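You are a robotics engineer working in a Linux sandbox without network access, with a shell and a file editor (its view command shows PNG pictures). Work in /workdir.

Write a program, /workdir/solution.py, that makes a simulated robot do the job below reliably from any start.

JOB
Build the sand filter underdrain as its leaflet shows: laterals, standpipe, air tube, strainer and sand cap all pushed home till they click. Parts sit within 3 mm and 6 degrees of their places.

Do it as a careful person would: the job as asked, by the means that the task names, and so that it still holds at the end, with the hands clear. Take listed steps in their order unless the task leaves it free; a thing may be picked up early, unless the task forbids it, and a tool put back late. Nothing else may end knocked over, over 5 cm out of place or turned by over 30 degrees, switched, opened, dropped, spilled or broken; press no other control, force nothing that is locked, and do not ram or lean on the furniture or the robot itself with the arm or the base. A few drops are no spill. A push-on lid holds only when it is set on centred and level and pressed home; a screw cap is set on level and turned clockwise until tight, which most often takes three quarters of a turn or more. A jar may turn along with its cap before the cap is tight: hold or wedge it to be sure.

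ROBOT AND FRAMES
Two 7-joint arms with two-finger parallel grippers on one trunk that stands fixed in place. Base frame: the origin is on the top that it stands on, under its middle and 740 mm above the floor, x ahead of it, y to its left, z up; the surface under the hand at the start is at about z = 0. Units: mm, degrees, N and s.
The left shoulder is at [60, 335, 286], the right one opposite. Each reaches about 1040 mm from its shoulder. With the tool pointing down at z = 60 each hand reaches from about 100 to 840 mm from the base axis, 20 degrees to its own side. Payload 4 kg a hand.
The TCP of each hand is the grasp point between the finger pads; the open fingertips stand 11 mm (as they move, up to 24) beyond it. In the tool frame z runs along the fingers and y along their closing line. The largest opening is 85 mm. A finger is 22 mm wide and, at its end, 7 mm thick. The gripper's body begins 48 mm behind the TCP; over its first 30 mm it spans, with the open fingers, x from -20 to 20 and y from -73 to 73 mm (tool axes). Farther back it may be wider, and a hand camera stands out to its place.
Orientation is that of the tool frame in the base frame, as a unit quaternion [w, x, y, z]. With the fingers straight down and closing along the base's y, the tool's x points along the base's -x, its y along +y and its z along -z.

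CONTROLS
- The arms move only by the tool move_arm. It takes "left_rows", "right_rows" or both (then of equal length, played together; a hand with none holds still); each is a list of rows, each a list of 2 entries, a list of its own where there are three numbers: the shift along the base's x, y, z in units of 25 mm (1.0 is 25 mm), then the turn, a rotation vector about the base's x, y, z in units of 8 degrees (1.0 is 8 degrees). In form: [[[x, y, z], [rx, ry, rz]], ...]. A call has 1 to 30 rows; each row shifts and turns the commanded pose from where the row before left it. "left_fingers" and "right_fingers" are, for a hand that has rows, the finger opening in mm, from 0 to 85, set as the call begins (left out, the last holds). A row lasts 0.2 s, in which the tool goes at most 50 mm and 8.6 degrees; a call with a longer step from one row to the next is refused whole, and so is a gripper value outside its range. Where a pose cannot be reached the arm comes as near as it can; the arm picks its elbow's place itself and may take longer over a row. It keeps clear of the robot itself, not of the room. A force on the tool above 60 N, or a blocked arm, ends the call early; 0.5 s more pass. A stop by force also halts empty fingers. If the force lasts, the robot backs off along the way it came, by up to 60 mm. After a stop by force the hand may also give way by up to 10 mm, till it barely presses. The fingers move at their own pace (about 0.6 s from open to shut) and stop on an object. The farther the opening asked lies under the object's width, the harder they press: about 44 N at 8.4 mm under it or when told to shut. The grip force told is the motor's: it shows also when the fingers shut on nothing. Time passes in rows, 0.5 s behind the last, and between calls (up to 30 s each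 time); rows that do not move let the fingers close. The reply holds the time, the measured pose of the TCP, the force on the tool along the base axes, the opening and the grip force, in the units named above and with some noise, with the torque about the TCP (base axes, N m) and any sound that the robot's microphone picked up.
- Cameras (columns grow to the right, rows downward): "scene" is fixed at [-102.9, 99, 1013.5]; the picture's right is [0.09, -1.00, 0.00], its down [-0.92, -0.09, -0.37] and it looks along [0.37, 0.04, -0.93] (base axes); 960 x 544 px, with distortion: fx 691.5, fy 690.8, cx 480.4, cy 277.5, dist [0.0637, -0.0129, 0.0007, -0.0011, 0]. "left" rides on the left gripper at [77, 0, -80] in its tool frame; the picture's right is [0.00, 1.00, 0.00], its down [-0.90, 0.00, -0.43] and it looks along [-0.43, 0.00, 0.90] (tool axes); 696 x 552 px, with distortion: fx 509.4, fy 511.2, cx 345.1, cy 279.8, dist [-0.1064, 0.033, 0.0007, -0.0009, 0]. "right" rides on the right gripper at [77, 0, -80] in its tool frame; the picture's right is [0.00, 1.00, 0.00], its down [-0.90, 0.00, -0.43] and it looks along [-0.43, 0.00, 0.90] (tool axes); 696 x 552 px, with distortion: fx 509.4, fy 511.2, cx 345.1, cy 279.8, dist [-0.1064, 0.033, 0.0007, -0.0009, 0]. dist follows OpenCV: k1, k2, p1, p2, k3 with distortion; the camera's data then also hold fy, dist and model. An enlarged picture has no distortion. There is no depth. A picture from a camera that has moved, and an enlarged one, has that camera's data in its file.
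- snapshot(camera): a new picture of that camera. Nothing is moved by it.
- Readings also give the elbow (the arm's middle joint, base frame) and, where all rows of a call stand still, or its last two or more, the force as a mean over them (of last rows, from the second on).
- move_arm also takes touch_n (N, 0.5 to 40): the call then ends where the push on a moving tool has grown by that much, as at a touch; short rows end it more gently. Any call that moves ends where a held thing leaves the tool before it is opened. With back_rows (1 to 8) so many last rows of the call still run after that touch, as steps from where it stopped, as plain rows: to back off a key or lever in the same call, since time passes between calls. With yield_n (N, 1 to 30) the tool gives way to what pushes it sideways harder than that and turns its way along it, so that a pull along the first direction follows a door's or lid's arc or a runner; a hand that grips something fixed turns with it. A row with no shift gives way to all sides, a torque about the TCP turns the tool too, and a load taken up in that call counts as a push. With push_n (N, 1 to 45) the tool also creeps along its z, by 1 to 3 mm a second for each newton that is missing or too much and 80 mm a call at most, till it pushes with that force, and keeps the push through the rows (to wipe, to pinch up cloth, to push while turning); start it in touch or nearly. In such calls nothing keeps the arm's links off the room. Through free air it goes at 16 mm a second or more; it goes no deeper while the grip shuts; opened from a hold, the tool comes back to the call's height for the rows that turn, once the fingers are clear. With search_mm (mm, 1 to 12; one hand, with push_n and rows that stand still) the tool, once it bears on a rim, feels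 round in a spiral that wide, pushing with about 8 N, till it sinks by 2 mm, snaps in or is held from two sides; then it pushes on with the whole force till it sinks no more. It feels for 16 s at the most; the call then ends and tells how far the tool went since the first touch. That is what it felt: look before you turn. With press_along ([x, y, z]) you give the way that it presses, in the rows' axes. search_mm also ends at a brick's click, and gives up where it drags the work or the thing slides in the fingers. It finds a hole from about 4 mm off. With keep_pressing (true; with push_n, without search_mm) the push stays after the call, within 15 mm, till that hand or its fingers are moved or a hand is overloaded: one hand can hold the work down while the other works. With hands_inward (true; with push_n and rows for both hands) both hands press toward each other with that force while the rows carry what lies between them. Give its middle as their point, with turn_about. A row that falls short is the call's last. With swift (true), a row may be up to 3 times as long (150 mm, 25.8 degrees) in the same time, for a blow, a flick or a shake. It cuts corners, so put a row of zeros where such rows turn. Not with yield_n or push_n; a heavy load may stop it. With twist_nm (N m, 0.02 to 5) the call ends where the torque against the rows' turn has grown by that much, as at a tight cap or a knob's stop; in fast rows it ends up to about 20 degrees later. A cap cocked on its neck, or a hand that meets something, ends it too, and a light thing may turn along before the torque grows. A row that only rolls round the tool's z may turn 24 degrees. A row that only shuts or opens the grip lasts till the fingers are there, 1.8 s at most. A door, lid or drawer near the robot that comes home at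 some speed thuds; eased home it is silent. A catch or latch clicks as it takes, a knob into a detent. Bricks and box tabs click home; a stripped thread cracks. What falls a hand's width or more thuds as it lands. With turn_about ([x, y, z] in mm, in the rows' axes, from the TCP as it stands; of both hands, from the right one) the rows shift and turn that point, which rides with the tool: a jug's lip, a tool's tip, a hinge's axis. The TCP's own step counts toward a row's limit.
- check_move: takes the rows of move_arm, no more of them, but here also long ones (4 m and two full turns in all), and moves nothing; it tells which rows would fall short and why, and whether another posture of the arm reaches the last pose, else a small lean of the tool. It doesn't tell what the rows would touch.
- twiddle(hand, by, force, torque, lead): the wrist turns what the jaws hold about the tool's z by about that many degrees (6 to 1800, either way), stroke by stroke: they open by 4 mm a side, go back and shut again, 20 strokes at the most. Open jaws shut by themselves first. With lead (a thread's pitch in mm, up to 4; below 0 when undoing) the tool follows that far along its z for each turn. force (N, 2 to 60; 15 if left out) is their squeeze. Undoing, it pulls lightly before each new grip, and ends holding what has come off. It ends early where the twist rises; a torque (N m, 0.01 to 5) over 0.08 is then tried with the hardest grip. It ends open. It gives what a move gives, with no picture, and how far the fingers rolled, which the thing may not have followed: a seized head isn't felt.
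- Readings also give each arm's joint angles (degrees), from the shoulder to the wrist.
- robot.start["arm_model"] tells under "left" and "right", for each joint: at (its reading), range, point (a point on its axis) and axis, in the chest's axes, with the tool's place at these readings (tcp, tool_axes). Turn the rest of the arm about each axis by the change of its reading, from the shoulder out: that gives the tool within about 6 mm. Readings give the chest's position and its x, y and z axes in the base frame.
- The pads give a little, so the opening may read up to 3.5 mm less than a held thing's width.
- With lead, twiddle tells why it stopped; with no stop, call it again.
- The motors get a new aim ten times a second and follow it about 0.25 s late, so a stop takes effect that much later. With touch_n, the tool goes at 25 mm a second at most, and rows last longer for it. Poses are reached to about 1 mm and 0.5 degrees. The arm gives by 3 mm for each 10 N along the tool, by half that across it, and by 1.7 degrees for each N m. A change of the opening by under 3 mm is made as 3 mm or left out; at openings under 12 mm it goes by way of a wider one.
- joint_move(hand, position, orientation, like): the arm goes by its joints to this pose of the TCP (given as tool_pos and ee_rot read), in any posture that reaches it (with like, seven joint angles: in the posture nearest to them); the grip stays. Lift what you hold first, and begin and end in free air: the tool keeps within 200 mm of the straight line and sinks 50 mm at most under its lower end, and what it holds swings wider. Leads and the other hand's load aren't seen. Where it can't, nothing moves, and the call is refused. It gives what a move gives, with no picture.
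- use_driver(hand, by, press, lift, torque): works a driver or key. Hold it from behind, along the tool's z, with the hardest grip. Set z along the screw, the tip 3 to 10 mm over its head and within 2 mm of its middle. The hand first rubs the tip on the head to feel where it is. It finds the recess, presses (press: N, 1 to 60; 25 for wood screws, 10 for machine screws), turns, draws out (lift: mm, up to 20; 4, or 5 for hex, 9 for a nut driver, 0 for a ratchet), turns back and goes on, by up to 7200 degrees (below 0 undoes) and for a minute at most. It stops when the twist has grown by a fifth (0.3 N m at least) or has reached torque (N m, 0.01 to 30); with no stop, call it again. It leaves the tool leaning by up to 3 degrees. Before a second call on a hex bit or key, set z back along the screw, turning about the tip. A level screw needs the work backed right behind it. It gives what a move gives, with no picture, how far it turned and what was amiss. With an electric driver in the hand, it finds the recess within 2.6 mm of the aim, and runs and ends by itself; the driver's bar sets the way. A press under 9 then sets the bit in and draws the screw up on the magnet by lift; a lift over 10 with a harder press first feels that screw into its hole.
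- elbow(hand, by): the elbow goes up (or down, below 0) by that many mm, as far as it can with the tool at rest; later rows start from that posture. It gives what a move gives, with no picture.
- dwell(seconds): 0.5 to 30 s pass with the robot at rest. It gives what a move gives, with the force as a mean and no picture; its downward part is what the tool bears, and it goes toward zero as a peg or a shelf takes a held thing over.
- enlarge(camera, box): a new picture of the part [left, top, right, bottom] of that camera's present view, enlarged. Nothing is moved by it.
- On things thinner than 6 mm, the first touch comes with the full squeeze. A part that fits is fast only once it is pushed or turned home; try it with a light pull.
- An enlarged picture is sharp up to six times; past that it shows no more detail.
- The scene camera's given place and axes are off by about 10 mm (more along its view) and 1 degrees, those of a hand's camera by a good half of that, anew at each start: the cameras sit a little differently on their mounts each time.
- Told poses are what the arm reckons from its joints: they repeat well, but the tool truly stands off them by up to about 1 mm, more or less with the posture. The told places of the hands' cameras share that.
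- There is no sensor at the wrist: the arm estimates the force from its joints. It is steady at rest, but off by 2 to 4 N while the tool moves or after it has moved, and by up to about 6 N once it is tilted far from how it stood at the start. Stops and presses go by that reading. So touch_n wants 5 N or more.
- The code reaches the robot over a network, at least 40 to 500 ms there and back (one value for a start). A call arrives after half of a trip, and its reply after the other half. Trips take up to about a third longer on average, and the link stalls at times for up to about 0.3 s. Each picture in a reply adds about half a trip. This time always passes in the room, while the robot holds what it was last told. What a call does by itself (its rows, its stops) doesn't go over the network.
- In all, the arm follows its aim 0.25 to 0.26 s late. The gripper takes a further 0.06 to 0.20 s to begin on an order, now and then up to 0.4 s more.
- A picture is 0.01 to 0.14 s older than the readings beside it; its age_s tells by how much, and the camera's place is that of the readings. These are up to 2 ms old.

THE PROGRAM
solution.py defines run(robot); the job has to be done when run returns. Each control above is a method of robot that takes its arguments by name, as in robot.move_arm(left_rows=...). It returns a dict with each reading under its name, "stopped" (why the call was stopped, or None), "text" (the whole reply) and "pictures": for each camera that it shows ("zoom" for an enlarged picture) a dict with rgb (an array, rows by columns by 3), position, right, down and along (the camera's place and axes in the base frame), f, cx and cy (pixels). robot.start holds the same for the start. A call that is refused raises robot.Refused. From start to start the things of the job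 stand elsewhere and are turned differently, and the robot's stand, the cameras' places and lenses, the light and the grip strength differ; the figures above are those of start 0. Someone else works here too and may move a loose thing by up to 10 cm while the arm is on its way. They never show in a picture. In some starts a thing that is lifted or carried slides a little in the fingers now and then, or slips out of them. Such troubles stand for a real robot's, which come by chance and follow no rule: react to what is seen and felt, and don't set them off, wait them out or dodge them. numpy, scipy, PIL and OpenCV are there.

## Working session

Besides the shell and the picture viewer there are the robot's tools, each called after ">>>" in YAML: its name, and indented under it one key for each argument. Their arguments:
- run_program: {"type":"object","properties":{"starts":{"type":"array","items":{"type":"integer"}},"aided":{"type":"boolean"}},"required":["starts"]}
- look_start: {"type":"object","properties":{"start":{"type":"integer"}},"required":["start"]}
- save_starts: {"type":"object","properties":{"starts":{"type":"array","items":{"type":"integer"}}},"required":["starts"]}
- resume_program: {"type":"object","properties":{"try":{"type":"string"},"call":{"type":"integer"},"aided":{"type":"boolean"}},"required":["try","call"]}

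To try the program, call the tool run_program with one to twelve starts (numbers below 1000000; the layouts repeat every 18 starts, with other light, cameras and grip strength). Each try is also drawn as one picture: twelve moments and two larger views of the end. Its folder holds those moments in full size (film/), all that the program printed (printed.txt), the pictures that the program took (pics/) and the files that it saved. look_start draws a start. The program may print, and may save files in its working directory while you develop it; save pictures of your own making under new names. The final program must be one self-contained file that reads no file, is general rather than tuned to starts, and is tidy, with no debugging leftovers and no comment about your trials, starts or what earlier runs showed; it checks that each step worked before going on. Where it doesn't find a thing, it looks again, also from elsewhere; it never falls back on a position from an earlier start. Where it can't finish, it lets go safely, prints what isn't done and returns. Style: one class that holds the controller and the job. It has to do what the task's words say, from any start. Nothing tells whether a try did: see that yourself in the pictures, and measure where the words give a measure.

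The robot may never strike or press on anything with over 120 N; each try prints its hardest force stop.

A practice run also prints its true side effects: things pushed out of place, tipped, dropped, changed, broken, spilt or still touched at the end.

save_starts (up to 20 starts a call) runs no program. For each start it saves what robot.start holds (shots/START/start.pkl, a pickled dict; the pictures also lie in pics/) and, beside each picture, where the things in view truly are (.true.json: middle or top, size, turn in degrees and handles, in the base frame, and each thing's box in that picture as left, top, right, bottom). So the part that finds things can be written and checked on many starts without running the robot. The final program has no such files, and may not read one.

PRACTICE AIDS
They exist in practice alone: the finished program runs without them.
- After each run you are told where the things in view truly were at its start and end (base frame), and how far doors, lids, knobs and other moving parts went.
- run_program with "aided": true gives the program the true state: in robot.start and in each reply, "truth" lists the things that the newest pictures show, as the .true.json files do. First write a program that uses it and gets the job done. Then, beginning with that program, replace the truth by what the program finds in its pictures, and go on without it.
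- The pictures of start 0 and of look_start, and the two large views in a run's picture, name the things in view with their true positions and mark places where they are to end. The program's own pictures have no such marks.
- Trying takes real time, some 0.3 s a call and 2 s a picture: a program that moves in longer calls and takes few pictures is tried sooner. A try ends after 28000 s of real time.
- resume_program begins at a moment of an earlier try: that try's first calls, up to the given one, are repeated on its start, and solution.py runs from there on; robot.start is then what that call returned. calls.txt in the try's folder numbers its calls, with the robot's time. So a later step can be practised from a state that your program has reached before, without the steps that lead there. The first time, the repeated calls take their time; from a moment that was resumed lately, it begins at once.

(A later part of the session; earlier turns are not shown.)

```bash
cd /workdir; ls; wc -l src/*.py; cat src/00_head.py src/10_models.py src/20_class.py
```

```text
dev
pics
runs
shots
solution.py
src
src_v0
src_v1
start0
  109 src/00_head.py
  194 src/10_models.py
   20 src/20_class.py
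  318 src/30_arm.py
  212 src/40_sight.py
  231 src/45_find.py
  174 src/50_plan.py
  308 src/60_job.py
 1566 total
"""Builds the sand filter underdrain in the order of its leaflet.

The parts are found with the hand cameras, by colour and by fitting their outlines to the
pictures. Grips and arm paths are chosen against a model of the table. Each part is measured
in the hand over its seat, slid in gently and then pushed till it clicks.
Lengths are in mm, angles in degrees, forces in N; a pose is a 4 x 4 matrix.
"""
from contextlib import suppress
from itertools import product
from types import SimpleNamespace as Record

import cv2
import numpy as np
from numpy.linalg import inv, norm
from scipy.ndimage import gaussian_filter1d
from scipy.optimize import least_squares
from scipy.sparse.csgraph import dijkstra
from scipy.spatial.distance import cdist
from scipy.spatial.transform import Rotation

X, Y, Z = np.eye(3)
OTHER = {"left": "right", "right": "left"}


def turn(axis, degrees):
    return Rotation.from_rotvec(np.multiply.outer(np.radians(degrees), axis)).as_matrix()


def frame(position=(0, 0, 0), rotation=np.eye(3)):
    position, rotation = np.asarray(position, float), np.asarray(rotation, float)
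    pose = np.zeros(np.broadcast_shapes(position.shape[:-1], rotation.shape[:-2]) + (4, 4))
    pose[..., :3, :3], pose[..., :3, 3], pose[..., 3, 3] = rotation, position, 1
    return pose


def spin(axis, degrees):
    return frame(rotation=turn(axis, degrees))


def moved(pose, points):
    return points @ pose[..., :3, :3].swapaxes(-1, -2) + pose[..., None, :3, 3]


def unit(vectors):
    return vectors / np.maximum(norm(vectors, axis=-1, keepdims=True), 1e-9)


def screw(step):
    """The pose for a step of three shifts and a rotation vector."""
    return frame(step[..., :3], Rotation.from_rotvec(step[..., 3:], degrees=True).as_matrix())


def between(start, goal):
    """The shift and the rotation vector from one pose to another."""
    twist = Rotation.from_matrix(goal[:3, :3] @ start[:3, :3].T)
    return np.r_[(goal - start)[:3, 3], twist.as_rotvec(degrees=True)]


def block(xs, ys, zs, pose=np.eye(4)):
    """A solid is its pose and (half sizes in x, y and z, corner radius, bore radius)."""
    spans = np.array([xs, ys, zs], float)
    return pose @ frame(spans.mean(1)), (*np.ptp(spans, axis=1) / 2, 0, 0)


def barrel(radius, low, high, bore=0, pose=np.eye(4)):
    return pose @ frame((0, 0, (low + high) / 2)), (radius, radius, (high - low) / 2, radius, bore)


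def distance(solids, points, limit):
    """Signed distance from each point to the nearest solid, up to a limit."""
    flat = points.reshape(-1, 3)
    best = np.broadcast_to(limit, points.shape[:-1]).astype(float).ravel()
    columns = flat.T.copy()
    for pose, (a, b, h, corner, bore) in solids:
        extent = np.abs(pose[:3, :3]) @ (a, b, h)
        near = np.flatnonzero(np.abs(columns[2] - pose[2, 3]) < extent[2] + best.clip(0))
        for k in (1, 0):
            near = near[np.abs(columns[k, near] - pose[k, 3]) < extent[k] + best[near].clip(0)]
        if len(near):
            x, y, z = np.abs((flat[near] - pose[:3, 3]) @ pose[:3, :3]).T
            u, v = x - a + corner, y - b + corner
            side = np.hypot(u.clip(0), v.clip(0)) + np.maximum(u, v).clip(None, 0) - corner
            if bore:
                side = np.maximum(side, bore - np.hypot(x, y))
            end = z - h
            gap = np.hypot(side.clip(0), end.clip(0)) + np.maximum(side, end).clip(None, 0)
            best[near] = np.minimum(best[near], gap)
    return best.reshape(points.shape[:-1])


def finger_reach(width):
    """How far the fingertips stand beyond the TCP at this opening."""
    return min(24.0, np.sqrt(57.15 ** 2 - (width / 2 - 4.9) ** 2) - 32)


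def hand_balls(width, play=0):
    """The gripper as rows of (x, y, z, radius), from that opening to one wider by play."""
    tip, y = finger_reach(width), (width + play) / 2
    finger = [(x, y + 3.5, tip - z, 4) for x in (-8, 0, 8) for z in (3.2, 11, 20, 30)]
    finger += [(x, y + 9, tip - z, 5) for x in (-4, 4) for z in (11, 22, 33)]
    finger += [(x, y + out, tip - 49, 11) for x in (-8, 8) for out in (5, 19)]
    finger += [(0, (y + 80) / 2, -58, 14), (0, 54, -80, 17)]
    finger += [(x, 11, -60, 13) for x in (-9, 9)] + [(0, 22, -84, 25)]
    body = [(0, 0, z, 46) for z in (-125, -160, -195)]
    body += [(-42, 0, -102, 28), (82, 0, -101, 25), (52, 0, -116, 22)]
    body += [(58, side, -155, 31) for side in (-26, 26)]
    return np.array(finger + [(x, -y, z, r) for x, y, z, r in finger] + body, float)


WRIST_TORQUE = 8800     # N mm that a wrist joint may be loaded with
UPPER_ARM_BALLS = 8
BATCH = 120             # paths that are examined at once
ARMS_APART = 15         # extra room between the two arms
FREE_AIR = 25           # room kept on the way from one place to another
STRIDE = np.array([25, 25, 30, 30, 35, 30, 60])
REST = {"left": (380, 640, 400), "right": (440, -480, 400)}
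FINGER_PLAY = (14, 7)   # how much wider than a part the fingers open: as a rule, and in a tight place
HOVER = 8               # gap before a seat at which a part is lined up
HARDEST_PUSH, HOLDING_PUSH = 50, 38
JAM = 9                 # a push that a part does not need while it slides freely
OVERRUN = 5             # how far past home a push may go
CATCH_ZONE = 6          # this near home, what resists is the catch
NUDGES = [(0, 0), (1.8, 0), (-1.8, 0), (0, 0), (3.6, 0), (-3.6, 0), (0, 1.8), (0, -1.8)]
RIM_WIDTH = 28          # opening at which the fingertips stand on the hub's ring
TUBE_OFFSET = 36        # from the standpipe's axis to the air tube's
BOARD_TOP = 9
BOARD_HALF = np.array([165, 310])
FAINT_EDGE = 0.014      # relative change of brightness per step at an edge that barely shows
AT_TUBE = frame((-TUBE_OFFSET, 0, 0))
BRANCHES = range(30, 390, 60)

MIDDLE = (310, 85, BOARD_TOP)    # about where work lies in front of the robot
SLANTS = np.array([(a, b) for a in (0, -10, 10, -20, 20) for b in (0, -10, 10, -20, 20)])
VIEWPOINTS = [((270, 85, 0), (0, 0), 560), ((230, 260, 0), (0, 0), 520), ((230, -120, 0), (0, 0), 520),
              ((400, 85, 0), (0, 10), 480), ((120, 85, 0), (0, 20), 480), ((250, 480, 0), (0, 0), 520),
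              ((250, -330, 0), (0, 0), 520)]
HUB_VIEWS = [(70, (-20, 0), (40, -30, 0)), (0, (0, 30), (0, 40, 0)), (-70, (20, 0), (-20, -40, 0))]
CELL = 2
CHART = np.moveaxis(np.mgrid[-60:620:CELL, -420:620:CELL, 25:26], 0, -1)[:, :, 0].astype(float)
CORNERS = np.array([(x, y, z) for x in (-1, 1) for y in (-1, 1) for z in (-1, 1)])
WHITE = [(-0.2, -0.06), (0.09, 0.25), (-0.25, 2)]

# The table and the robot's own stand, in the base frame.
STAND = [
    block((-900, 1500), (-1500, 1500), (-200, 0)),
    barrel(52, 0, 55), barrel(28, 50, 120), block((-115, 80), (-30, 30), (92, 120)),
    barrel(24, 0, 235, pose=frame((5, 0, 113), turn(Y, -12.4))),
    barrel(28, 0, 700, pose=frame((-45, 0, 340), turn(Y, -4.8))),
    block((-700, -70), (-5, 5), (0, 1000)),    # keeps the arms from going round behind the mast
    *[barrel(58, 0, 300, pose=frame((60, y, 0))) for y in (-332, 332)],
]

# What stands round the board, in its frame: leaflets behind it, clothes and a rack beside it.
SURROUNDINGS = [
    block((0, 500), (-320, 550), (0, 335), frame((180, 0, -BOARD_TOP), turn(Y, 36))),
    block((0, 500), (-730, -322), (0, 310), frame((73, 0, -BOARD_TOP), turn(Y, 36))),
    block((-200, 80), (-640, -335), (-BOARD_TOP, 14)),
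    block((-200, 180), (325, 720), (-BOARD_TOP, 14)),
    block((-450, -100), (-900, -600), (-BOARD_TOP, 250)),
]


def upright(pose):
    """The nearest pose that stands level at the height of the board."""
    return frame((*pose[:2, 3], BOARD_TOP), turn(Z, np.degrees(np.arctan2(*pose[1::-1, 0]))))


def loop(corners):
    """The straight edges of a closed figure."""
    return list(zip(corners, np.roll(corners, -1, axis=0)))


def hub_lines():
    corners = turn(Z, np.arange(0, 360, 60)) @ (50.6 * X)
    mouth = turn(X, np.arange(0, 360, 30)) @ (8.8 * Y) + (44, 0, 30)
    lines = loop(corners + 13 * Z) + loop(corners + 46.3 * Z)
    return lines + [edge for a in BRANCHES for edge in loop(mouth @ turn(Z, -a))]


def beside(leans, sinks, places, flip=0, penalty=0):
    """Grips from a part's side, as (penalty, pose of the fingertips); the first are the best.

    The hand leans back from the leading end. The pads' deepest corner lies at a place along
    the part, and sinks that far past its axis.
    """
    return [(penalty + 8 * i + 15 * j + 10 * k, frame((sink, 0, place), turn(Y, 90 + lean))
             @ frame(np.copysign(11, lean) * X, turn(Z, flip)))
            for i, lean in enumerate(leans) for j, sink in enumerate(sinks)
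            for k, place in enumerate(places)]


def astride(middle, sinks, rolls=(0,), leans=range(0, 181, 15)):
    """Grips across a part's middle from any side; the fingertips sink that far past it."""
    return [(20 + 25 * i + abs(shift) + abs(roll) / 2, spin(Z, roll) @ frame(middle * Z, turn(Y, lean))
             @ frame((shift, 0, sink), turn(Z, flip)))
            for i, sink in enumerate(sinks) for shift in (0, 7, -7) for roll in rolls
            for lean in leans for flip in (0, 180)]


def behind(leans, low, rolls=(0,), flips=(0,), before=3):
    """Grips over a part's rear end; the pads' lowest corner is at that height, before the axis."""
    return [(8 * i + 5 * j + 10 * k, spin(Z, roll) @ frame((-11 if lean == 90 else -before, 0, low),
             turn(Y, 90 + lean)) @ frame(-11 * X, turn(Z, flip)))
            for i, lean in enumerate(leans) for j, roll in enumerate(rolls)
            for k, flip in enumerate(flips)]


def describe(length, radius, colour, solids, turned=(), lines=(), stripes=(), rests=(0,),
             twins=(0,), raised=0, width=0, grips=(), turning_grips=(), seats=(), depth=0,
             clicks=True, grooves=0, pushes=None, push_width=0):
    """A kind of part. Its origin is at the end that goes on first; z points to its other end.

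    colour: ranges of log red/green, log blue/green and log green, against the board's wood.
    turned: round bodies as (place along x, corners of the section as radius and height).
    lines: straight edges. stripes: (radius, height) of the edges of marks round it.
    grooves: the width of dark lines on it that are to be overlooked.
    rests: the tilts in which it can rest. twins: turns in which it looks much the same.
    raised: how far above the table it may lie. width: what the fingers span.
    grips: those that it can be fitted with. turning_grips: others, to lay it over with.
    pushes: how the fingertips, open by push_width, can press on its rear end.
    seats: its places in the hub's frame. depth: how far it slides from first touch to home.
    """
    pushes = pushes or behind((90,), length)
    return Record(**locals(), members=None)


KINDS = {
    "board": describe(
        0, 350, [(-0.07, 0.12), (-0.16, 0.08), (-0.8, 2)], raised=BOARD_TOP,
        lines=loop(np.array([(165, 310, 0), (-165, 310, 0), (-165, -310, 0), (165, -310, 0)])),
        solids=[block((-165, 165), (-310, 310), (-BOARD_TOP, 0)),
                barrel(47, 0, 10, 43, frame((-20, 0, 0))),
                *[block((-146, 150), (y - 4.5, y + 4.5), (0, 18)) for y in (207.5, 292)],
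                *[block((x - 5, x + 5), (-307, -257), (0, 18)) for x in (-102, 62)],
                *[block((140, 158), (y - 4, y + 4), (0, 18)) for y in (-255, -97)]]),
    "hub": describe(
        70, 51, [(-0.25, -0.07), (0.15, 0.4), (-2, -0.48)], twins=range(0, 360, 60),
        lines=hub_lines(),
        turned=[(0, [(21.5, 46.3), (21.5, 70), (17.9, 70), (16.4, 68.5), (16.4, 46.3)]),
                (-TUBE_OFFSET, [(8, 46.3), (8, 62.2), (5.5, 62.2), (4.2, 60.9), (4.2, 46.3)])],
        solids=[*[block((-25.3, 25.3), (-43.8, 43.8), (13, 46.3), spin(Z, a)) for a in (0, 60, 120)],
                barrel(42, 0, 20), barrel(21.5, 40, 70, 16.4), barrel(8, 40, 62.2, 4.2, AT_TUBE)]),
    "lateral": describe(
        124, 14, WHITE, rests=[90], twins=[0, 180], raised=4, grooves=1,
        turned=[(0, [(0, 0), (6.7, 0), (8, 1.3), (8, 14), (14, 14), (14, 20), (12.5, 20),
                     (12.5, 120), (9.5, 124), (0, 124)])],
        solids=[barrel(8, 0, 124), barrel(14, 14, 20), barrel(12.5, 14, 121)],
        width=25, grips=(beside((45, 35, 55, 25), (14, 9), (60,))
                         + beside((12, 0, -15), (14, 9), (60,), penalty=110)),
        turning_grips=astride(68, (9, 4)), pushes=behind((45, 55, 35, 22, 10), 124, flips=(0, 180), before=0),
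        seats=[spin(Z, a) @ frame((30, 0, 30), turn(Y, 90)) for a in BRANCHES], depth=14),
    "standpipe": describe(
        240, 19.5, [(-0.24, -0.07), (0.19, 0.38), (-0.7, 0.15)], rests=[90], twins=[0, 180], raised=2.5,
        turned=[(0, [(13.5, 0), (14.8, 0), (16, 1.25), (16, 150), (19.5, 150), (19.5, 154),
                     (16, 154), (16, 238.75), (14.8, 240), (13.5, 240)])],
        solids=[barrel(16, 0, 240, 13.5), barrel(19.5, 150, 154)],
        width=32, grips=beside((45, 35, 25), (16, 11), (90,)),
        turning_grips=astride(120, (11, 5)),
        push_width=22, seats=[frame(46 * Z)], depth=24),
    "air tube": describe(
        232, 5, [(-2, -0.28), (0.42, 2), (-1, 1)], rests=[90], raised=13,
        turned=[(0, [(0, 0), (3, 0), (4, 1), (4, 231), (3, 232), (0, 232)])],
        solids=[barrel(4, 0, 232)],
        width=8, grips=beside((45, 35, 55, 25, 10), (9, 3), (90,)), turning_grips=astride(116, (3, 0)),
        seats=[AT_TUBE @ frame(46 * Z)], depth=16),
    "brace": describe(
        12, 20.5, [(-0.18, 0.2), (-2, -0.28), (-1.5, 1)],
        turned=[(0, [(17.75, 0), (20.5, 0), (20.5, 12), (17.75, 12), (16.55, 10.8), (16.55, 1.2)]),
                (-TUBE_OFFSET, [(6.1, 0), (8.5, 0), (8.5, 12), (6.1, 12), (4.6, 10.5), (4.6, 1.5)])],
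        solids=[barrel(20.5, 0, 12, 16.55), barrel(8.5, 0, 12, 4.6, AT_TUBE),
                block((-30, -18), (-4, 4), (1, 11))],
        width=41, grips=behind((50,), 2, (180, 160, 200, 140, 220, 40, -40), (180, 0)),
        turning_grips=astride(6, (4, 2), (0, 22, -22, 44, -44), range(135, 226, 15)),
        seats=[frame(200 * Z)], depth=86, clicks=False),
    "basket": describe(
        50, 26.5, WHITE, rests=[0, 90, 180], twins=range(0, 360, 45),
        turned=[(0, [(18, 0), (21, 0), (21, 6), (26.5, 16), (26.5, 48.2), (25.5, 50), (16.65, 50),
                     (16.65, 1.4)])],
        solids=[barrel(21, 0, 50, 16.65), barrel(26.5, 13, 50, 16.65)],
        width=53, grips=behind((90, 70), 26) + beside((50, 40, 60), (16,), (35,)),
        turning_grips=astride(32, (14, 8, 3)),
        seats=[frame(212 * Z)], depth=74, clicks=False),
    "strainer": describe(
        26, 8, WHITE, rests=[90, 0, 180], twins=[0, 180],
        stripes=[(8, z + edge) for z in (12.5, 15.5, 18.5, 21.5) for edge in (-0.25, 0.25)],
        turned=[(0, [(4.2, 12), (4.2, 1.2), (5.6, 0), (8, 0), (8, 24.5), (6.4, 26), (0, 26), (0, 12)])],
        solids=[barrel(8, 0, 26, 4.2), barrel(8, 12, 26)],
        width=16, grips=beside((45, 55, 35), (6,), (17,)) + behind((90,), 12),
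        turning_grips=astride(13, (6, 3)),
        seats=[AT_TUBE @ frame(267 * Z)], depth=11),
    "cap": describe(
        18, 20, [(0.24, 2), (0.04, 2), (-2, 1)], rests=[0, 90, 180], twins=[0, 180],
        turned=[(0, [(16.3, 14), (16.3, 1.3), (17.6, 0), (20, 0), (20, 16.5), (18.5, 18), (0, 18),
                     (0, 14)])],
        solids=[barrel(20, 0, 18, 16.3), barrel(20, 14, 18)],
        width=40, grips=behind((90, 70), 3) + beside((55,), (10,), (11,)),
        turning_grips=astride(9, (7, 4, 2)),
        seats=[frame(271 * Z)], depth=15),
}

Trouble = RuntimeError


class Builder:
    """The controller and the job."""

    def __init__(self, robot):
        self.robot, self.now = robot, robot.start
        self.random = np.random.default_rng(0)
        self.clicked = False
        self.arms = {}
        for hand in OTHER:
            self.read_arm(hand)
        self.room = STAND + [block((80, 900), (-900, 900), (0, 200))]
        self.things = [
            Record(kind=kind, pose=None, grip=None, seat=None, home=False, presses=0, last=None)
            for kind in ("board", "hub", *["lateral"] * 6, "standpipe", "air tube", "brace",
                         "basket", "strainer", "cap")]
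        self.board, self.hub, *self.parts = self.things
        self.hub.seat = np.eye(4)
        self.hand, self.play = "right", FINGER_PLAY[0]
        self.setbacks, self.shunned, self.chosen = 0, [], None
```

```bash
cd /workdir; cat src/30_arm.py
```

```text
    # ------------------------------------------------------------------ kinematics

    def read_arm(self, hand):
        """The joint axes of an arm with all its joints at zero."""
        model, chest = self.now["arm_model"][hand], np.array(self.now["chest position"])
        axes = Rotation.from_matrix(np.array(model["tool_axes"]).T).as_matrix()
        arm = self.arms[hand] = Record(
            axes=unit(np.array(model["axis"])), points=model["point"] + chest,
            tool=frame(model["tcp"] + chest, axes), limit=np.array(model["range"], float).T)
        arm.tool, arm.points, arm.axes = (
            v[0] for v in self.forward(hand, -np.array([model["at"]])))
        arm.shoulder = np.append(arm.points[0, :2], arm.points[1, 2])
        arm.lengths = np.diff([*arm.points[[1, 3, 5], 2], arm.tool[2, 3]])
        picture = self.now["pictures"][hand]
        arm.mount = inv(self.tool(hand)) @ self.camera_pose(picture)
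        arm.correction, arm.load, arm.wood = np.eye(4), None, None

    def joints(self, hand):
        return np.array(self.now[hand + "_joint angles"], float)

    def tool(self, hand):
        rotation = Rotation.from_quat(np.roll(self.now[hand + "_ee_rot"], -1))
        return frame(self.now[hand + "_tool_pos"], rotation.as_matrix())

    def forward(self, hand, postures):
        """Tool poses, points on the joint axes and those axes, for rows of joint angles."""
        arm = self.arms[hand]
        pose = np.tile(np.eye(4), (len(postures), 1, 1))
        points, axes = [], []
        for axis, point, angles in zip(arm.axes, arm.points, postures.T):
            axes.append(pose[:, :3, :3] @ axis)
            points.append(pose[:, :3, :3] @ point + pose[:, :3, 3])
            rotation = turn(axis, angles)
            pose = pose @ frame(point - rotation @ point, rotation)
        return pose @ arm.tool, np.stack(points, 1), np.stack(axes, 1)

    def follow(self, hand, postures, goals):
        """The nearest postures that reach the goals, and which of them are sound."""
        for _ in range(5):
            pose, points, axes = self.forward(hand, postures)
            twist = Rotation.from_matrix(goals[:, :3, :3] @ pose[:, :3, :3].swapaxes(1, 2))
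            miss = np.c_[(goals - pose)[:, :3, 3] / 300, twist.as_rotvec()]
            rates = np.concatenate([np.cross(axes, pose[:, None, :3, 3] - points) / 300, axes], 2)
            square = rates.swapaxes(1, 2) @ rates + 1e-4 * np.eye(6)
            step = (rates @ np.linalg.solve(square, miss[..., None]))[..., 0]
            step /= np.maximum(1, np.abs(step).max(1, keepdims=True) / 0.4)
            postures = postures + np.degrees(step)
        low, high = self.arms[hand].limit
        inside = ((postures > low + 5) & (postures < high - 5)).all(1)
        return postures, inside & (norm(miss, axis=1) < 0.003)

    def postures(self, hand, goals):
        """Postures for each goal, over the elbow's places: (the goals' indices, postures)."""
        arm = self.arms[hand]
        upper, fore, wrist = arm.lengths
        index, swivel, shoulder_side, wrist_side = (v.ravel() for v in np.meshgrid(
            np.arange(len(goals)), np.radians([-70, -45, -20, 0, 20, 45, 70]), [1, -1], [1, -1]))
        goals = goals[index]
        span = goals[:, :3, 3] - wrist * goals[:, :3, 2] - arm.shoulder
        length, ahead = norm(span, axis=1, keepdims=True), unit(span)
        along = (upper ** 2 - fore ** 2 + length ** 2) / (2 * length)
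        aside = unit(np.cross(Z, ahead))
        out = np.cos(swivel)[:, None] * np.cross(ahead, aside) + np.sin(swivel)[:, None] * aside
        elbow = along * ahead + np.sqrt((upper ** 2 - along ** 2).clip(1)) * out
        angles, rotation = [], np.tile(np.eye(3), (len(goals), 1, 1))
        for link, side in ((elbow, shoulder_side), (span - elbow, 1), (goals[:, :3, 2], wrist_side)):
            x, y, z = np.einsum("nji,nj->in", rotation, link)
            angles += list(np.degrees([np.arctan2(side * y, side * x),
                                       side * np.arctan2(np.hypot(x, y), z)]))
            rotation = rotation @ turn(Z, angles[-2]) @ turn(Y, angles[-1])
        rest = rotation.swapaxes(1, 2) @ goals[:, :3, :3] @ arm.tool[:3, :3].T
        angles.append(np.degrees(np.arctan2(rest[:, 1, 0], rest[:, 0, 0])))
        guess = np.array(angles).T * np.sign(arm.axes[:, 1] + arm.axes[:, 2])
        keep = ((guess > arm.limit[0]) & (guess < arm.limit[1])).all(1)
        if not keep.any():
            return index[keep], guess[keep]
        found, sound = self.follow(hand, guess[keep], goals[keep])
        return index[keep][sound], found[sound]

    def strength(self, hand, postures, directions):
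        """The pushes along these directions that the wrist joints can bear."""
        pose, points, axes = self.forward(hand, postures)
        levers = (np.cross(axes, pose[:, None, :3, 3] - points)[:, 4:] * directions[:, None]).sum(2)
        return WRIST_TORQUE / np.abs(levers).max(1).clip(1)

    def awkwardness(self, hand, postures):
        """A cost for nearness to joint limits and to singular postures."""
        low, high = self.arms[hand].limit
        limits = np.exp(-np.minimum(postures - low, high - postures) / 8).sum(-1)
        straight = np.exp(-(postures[..., [1, 3, 5]] / (10, 30, 15)) ** 2).sum(-1)
        flipped = (postures[..., [1, 5]] < 0).sum(-1)
        return 60 * limits + 30 * straight + 30 * flipped + 0.25 * np.abs(postures[..., 2])

    # ------------------------------------------------------------------ clearance

    def solids(self, without=None):
        """The room and all that stands in it."""
        return self.room + self.neighbours(without)

    def neighbours(self, thing):
        return [solid for other in self.things if other is not thing and other.pose is not None
                for solid in self.solids_of(other.kind, other.pose)]

    @staticmethod
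    def solids_of(kind, pose):
        return [(pose @ local, size) for local, size in KINDS[kind].solids]

    @staticmethod
    def part_balls(kind, pose):
        shape = KINDS[kind]
        count = int(np.ceil(shape.length / max(shape.radius, 10)))
        centres = np.outer((np.arange(count) + 0.5) * shape.length / count, Z)
        balls = np.c_[centres, np.full(count, shape.radius)]
        if kind == "brace":
            balls = np.r_[balls, [(-TUBE_OFFSET, 0, 6, 9)]]
        return np.c_[moved(pose, balls[:, :3]), balls[:, 3]]

    def carried_balls(self, hand):
        """The gripper as it is now, with what it holds, in the tool's frame."""
        balls, load = hand_balls(self.now[hand + "_width"]), self.arms[hand].load
        return balls if load is None else np.r_[balls, self.part_balls(load.kind, load.grip)]

    def arm_balls(self, hand, postures, carried):
        """Centres and radii of balls along the upper arm, the forearm, the wrist and the hand."""
        pose, points, _ = self.forward(hand, postures)
        shoulder = np.broadcast_to(self.arms[hand].shoulder, points[:, 3].shape)
        flange = pose[:, :3, 3] - 225 * pose[:, :3, 2]
        chain = [shoulder, points[:, 3], points[:, 5], flange]
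        links = [np.linspace(a, b, n + 1, axis=1)[:, 1:]
                 for a, b, n in zip(chain, chain[1:], (UPPER_ARM_BALLS, 7, 2))]
        centres = np.concatenate(links + [moved(pose, carried[:, :3])], 1)
        return centres, np.r_[[58] * UPPER_ARM_BALLS, [56] * 7, [48] * 2, carried[:, 3]]

    def gaps(self, hand, postures, carried, solids, other=None):
        """For each posture, the free space round each ball; other is the other arm's posture."""
        centres, radii = self.arm_balls(hand, postures, carried)
        gaps = distance(solids, centres, radii + 40) - radii
        other = self.joints(OTHER[hand]) if other is None else other
        others, sizes = self.arm_balls(OTHER[hand], other[None], self.carried_balls(OTHER[hand]))
        big = radii > 10
        apart = cdist(centres[:, big].reshape(-1, 3), others[0, sizes > 10]) - sizes[sizes > 10]
        apart = apart.min(1).reshape(len(postures), -1) - radii[big] - ARMS_APART
        gaps[:, big] = np.minimum(gaps[:, big], apart)
        beyond = slice(UPPER_ARM_BALLS + 7, None)
        shoulder = self.arms[hand].shoulder
        upper = unit(centres[:, :1] - shoulder)
        offset = centres[:, beyond] - shoulder
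        along = (offset * upper).sum(2, keepdims=True).clip(0, self.arms[hand].lengths[0])
        own = norm(offset - along * upper, axis=2) - radii[beyond] - 60
        gaps[:, beyond] = np.minimum(gaps[:, beyond], own)
        gaps[:, :3] = 40
        return gaps

    def stations(self, hand, paths, carried, solids, other=None):
        """Ways to take the tool along short paths of poses, from a posture at the first pose.

        Gives the indices of the paths that can be followed, the postures and their costs.
        """
        index, room = np.arange(len(paths)), np.zeros(len(paths))
        for k in range(paths.shape[1]):
            gaps = distance(solids, moved(paths[index, k], carried[:, :3]), carried[:, 3] + 20)
            gaps -= carried[:, 3]
            room[index] += 8 * np.exp(-gaps.clip(0) / 4).sum(1) / paths.shape[1]
            index = index[gaps.min(1, initial=1) > 0.5]
        nothing = index[:0], np.zeros((0, paths.shape[1], 7)), np.zeros(0)
        if not len(index):
            return nothing
        chosen, first = self.postures(hand, paths[index, 0])
        index, track = index[chosen], first[:, None]
        cost = room[index]
        for k in range(paths.shape[1]):
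            if not len(index):
                return nothing
            posture, sound = self.follow(hand, track[:, -1], paths[index, k])
            gap = self.gaps(hand, posture, carried[carried[:, 3] > 20], solids, other).min(1)
            swing = np.abs(posture - track[:, -1]).max(1)
            cost = cost + 0.3 * swing + (self.awkwardness(hand, posture)
                                         + 60 * np.exp(-gap.clip(0) / 12)) / paths.shape[1]
            keep = sound & (gap > 3) & (swing < 45)
            index, cost = index[keep], cost[keep]
            track = np.concatenate([track, posture[:, None]], 1)[keep]
        return index, track[:, 1:], cost

    @staticmethod
    def effort(starts, goals):
        """The cost of going by the joints from each start to each goal."""
        weights = np.array([1, 1, 0.8, 0.8, 0.6, 0.8, 0.4])
        return 0.35 * cdist(np.reshape(starts, (-1, 7)) * weights, np.reshape(goals, (-1, 7)) * weights)

    def route(self, hand, goal):
        """Postures that lead to the goal through free air, from a lazily checked road map."""
        solids, carried = self.solids(), self.carried_balls(hand)
        ends = np.array([self.joints(hand), goal])
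        at_ends = self.gaps(hand, ends, carried, solids).min(1)

        def free(postures):
            needed = (at_ends - 2 + 0.7 * cdist(postures, ends)).min(1).clip(None, FREE_AIR)
            return self.gaps(hand, postures, carried, solids).min(1) > needed

        def passable(a, b):
            return free(np.linspace(a, b, int(np.abs(a - b).max() / 2) + 2)).all()

        if passable(*ends):
            return [goal]
        low, high = self.arms[hand].limit
        for spread in (15, 35, 70, 10, 25, 50):
            anchors = np.r_[ends, ends, ends]
            raised = frame(np.outer([50, 50, 120, 120, 220, 220], Z)) @ self.forward(hand, anchors)[0]
            anchors = np.r_[ends, self.follow(hand, anchors, raised)[0]]
            first, second = anchors[self.random.integers(len(anchors), size=(2, 250))]
            mixed = first + self.random.random((250, 1)) * (second - first)
            mixed += self.random.normal(size=(250, 7)) * spread * self.random.random((250, 1))
            nodes = np.r_[anchors[2:], mixed].clip(low + 8, high - 8)
            nodes = np.r_[ends, nodes[free(nodes)][:90]]
            lengths, checked = self.effort(nodes, nodes) + 4, set()
            for _ in range(250):
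                before = dijkstra(lengths, indices=1, return_predecessors=True)[1]
                if before[0] < 0:
                    break
                path = [0]
                while path[-1] != 1:
                    path.append(before[path[-1]])
                for a, b in zip(path, path[1:]):
                    if (a, b) not in checked and not passable(nodes[a], nodes[b]):
                        lengths[a, b] = lengths[b, a] = 0
                        lengths[[a, b]] *= 1.03
                        break
                    checked.add((a, b))
                else:
                    return list(nodes[path[1:]])
        raise Trouble(f"the {hand} arm finds no free way")

    # ------------------------------------------------------------------ motion

    def command(self, control, **arguments):
        """Calls a control and keeps its readings; gives the reason for a stop, if any."""
        self.now = getattr(self.robot, control)(**arguments)
        self.clicked = self.clicked or "snap" in str(self.now.get("heard"))
        return self.now["stopped"]

    def rows(self, hand, rows, fingers=None, **options):
        if fingers is not None:
            options[hand + "_fingers"] = float(np.clip(fingers, 0, 85))
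        rows = (np.reshape(rows, (-1, 2, 3)) / [[25], [8]]).tolist()
        return self.command("move_arm", **{hand + "_rows": rows}, **options)

    def set_fingers(self, hand, width):
        self.rows(hand, np.zeros(6), fingers=width)

    def slide(self, hand, goal, pace=25, **options):
        """Takes the tool straight to a pose, by at most pace mm a row."""
        step = between(self.tool(hand), goal)
        count = min(30, int(max(norm(step[:3]) / pace, norm(step[3:]) / 5)) + 1)
        return self.rows(hand, [step / count] * count, **options)

    def stride(self, hand, posture, splits=2):
        """One short move by the joints; a refused one is split up, and at last done straight."""
        start, pose = self.joints(hand), self.forward(hand, posture[None])[0][0]
        quaternion = np.roll(Rotation.from_matrix(pose[:3, :3]).as_quat(), 1)
        try:
            stopped = self.command("joint_move", hand=hand, position=pose[:3, 3].tolist(),
                                   orientation=quaternion.tolist(), like=posture.tolist())
        except self.robot.Refused:
            if splits:
                self.stride(hand, (start + posture) / 2, splits - 1)
                return self.stride(hand, posture, splits - 1)
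            stopped = self.slide(hand, pose)
        if stopped:
            raise Trouble(f"the {hand} arm was stopped on its way: {stopped}")

    def travel(self, hand, goal):
        """Takes the arm to a posture, in strides short enough to stay on the planned way."""
        for _ in range(4):
            if np.abs(goal - self.joints(hand)).max() < 1:
                return
            for corner in self.route(hand, goal):
                start = self.joints(hand)
                count = int((np.abs(corner - start) / STRIDE).max()) + 1
                for posture in np.linspace(start, corner, count + 1)[1:]:
                    self.stride(hand, posture)
                    astray = np.abs(posture - self.joints(hand)).max() > 20
                    if astray:
                        break
                if astray:
                    break
            else:
                return
        raise Trouble(f"the {hand} arm does not follow its way")

    def rest_posture(self, hand):
        """Where the arm waits, beside the board and above all that stands there."""
        goals = frame(REST[hand], turn(Z, np.arange(0, 360, 30)) @ turn(Y, 180))
        postures = self.postures(hand, goals)[1]
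        cost = self.effort(self.joints(hand), postures)[0] + self.awkwardness(hand, postures)
        return postures[np.argmin(cost + 0.5 * np.abs(postures[:, [2, 4, 6]]).sum(1))]

    def rest(self, hand):
        if norm(self.tool(hand)[:3, 3] - REST[hand]) > 20:
            self.travel(hand, self.rest_posture(hand))

    def aim_camera(self, hand, target, reach, headings, slants):
        """Points a hand's camera at a target from that far away, if it can.

        The headings are those of the picture's top; slants are tilts of the view about x and y.
        """
        views = np.array([turn(X, a) @ turn(Y, b) @ turn(Z, heading - 90) @ turn(X, 180)
                          for heading in headings for a, b in slants])
        cameras = frame(target - reach * views[:, :, 2], views)
        solids = self.solids()
        index, track, cost = self.stations(hand, (cameras @ inv(self.arms[hand].mount))[:, None],
                                           self.carried_balls(hand) + (0, 0, 0, 15), solids)
        if not len(index):
            return False
        slant = np.tile(norm(np.subtract(slants, slants[0]), axis=1), len(headings))
        cost += self.effort(self.joints(hand), track[:, 0])[0] + 2 * slant[index]
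        self.travel(hand, track[np.argmin(cost), 0])
        return True
```

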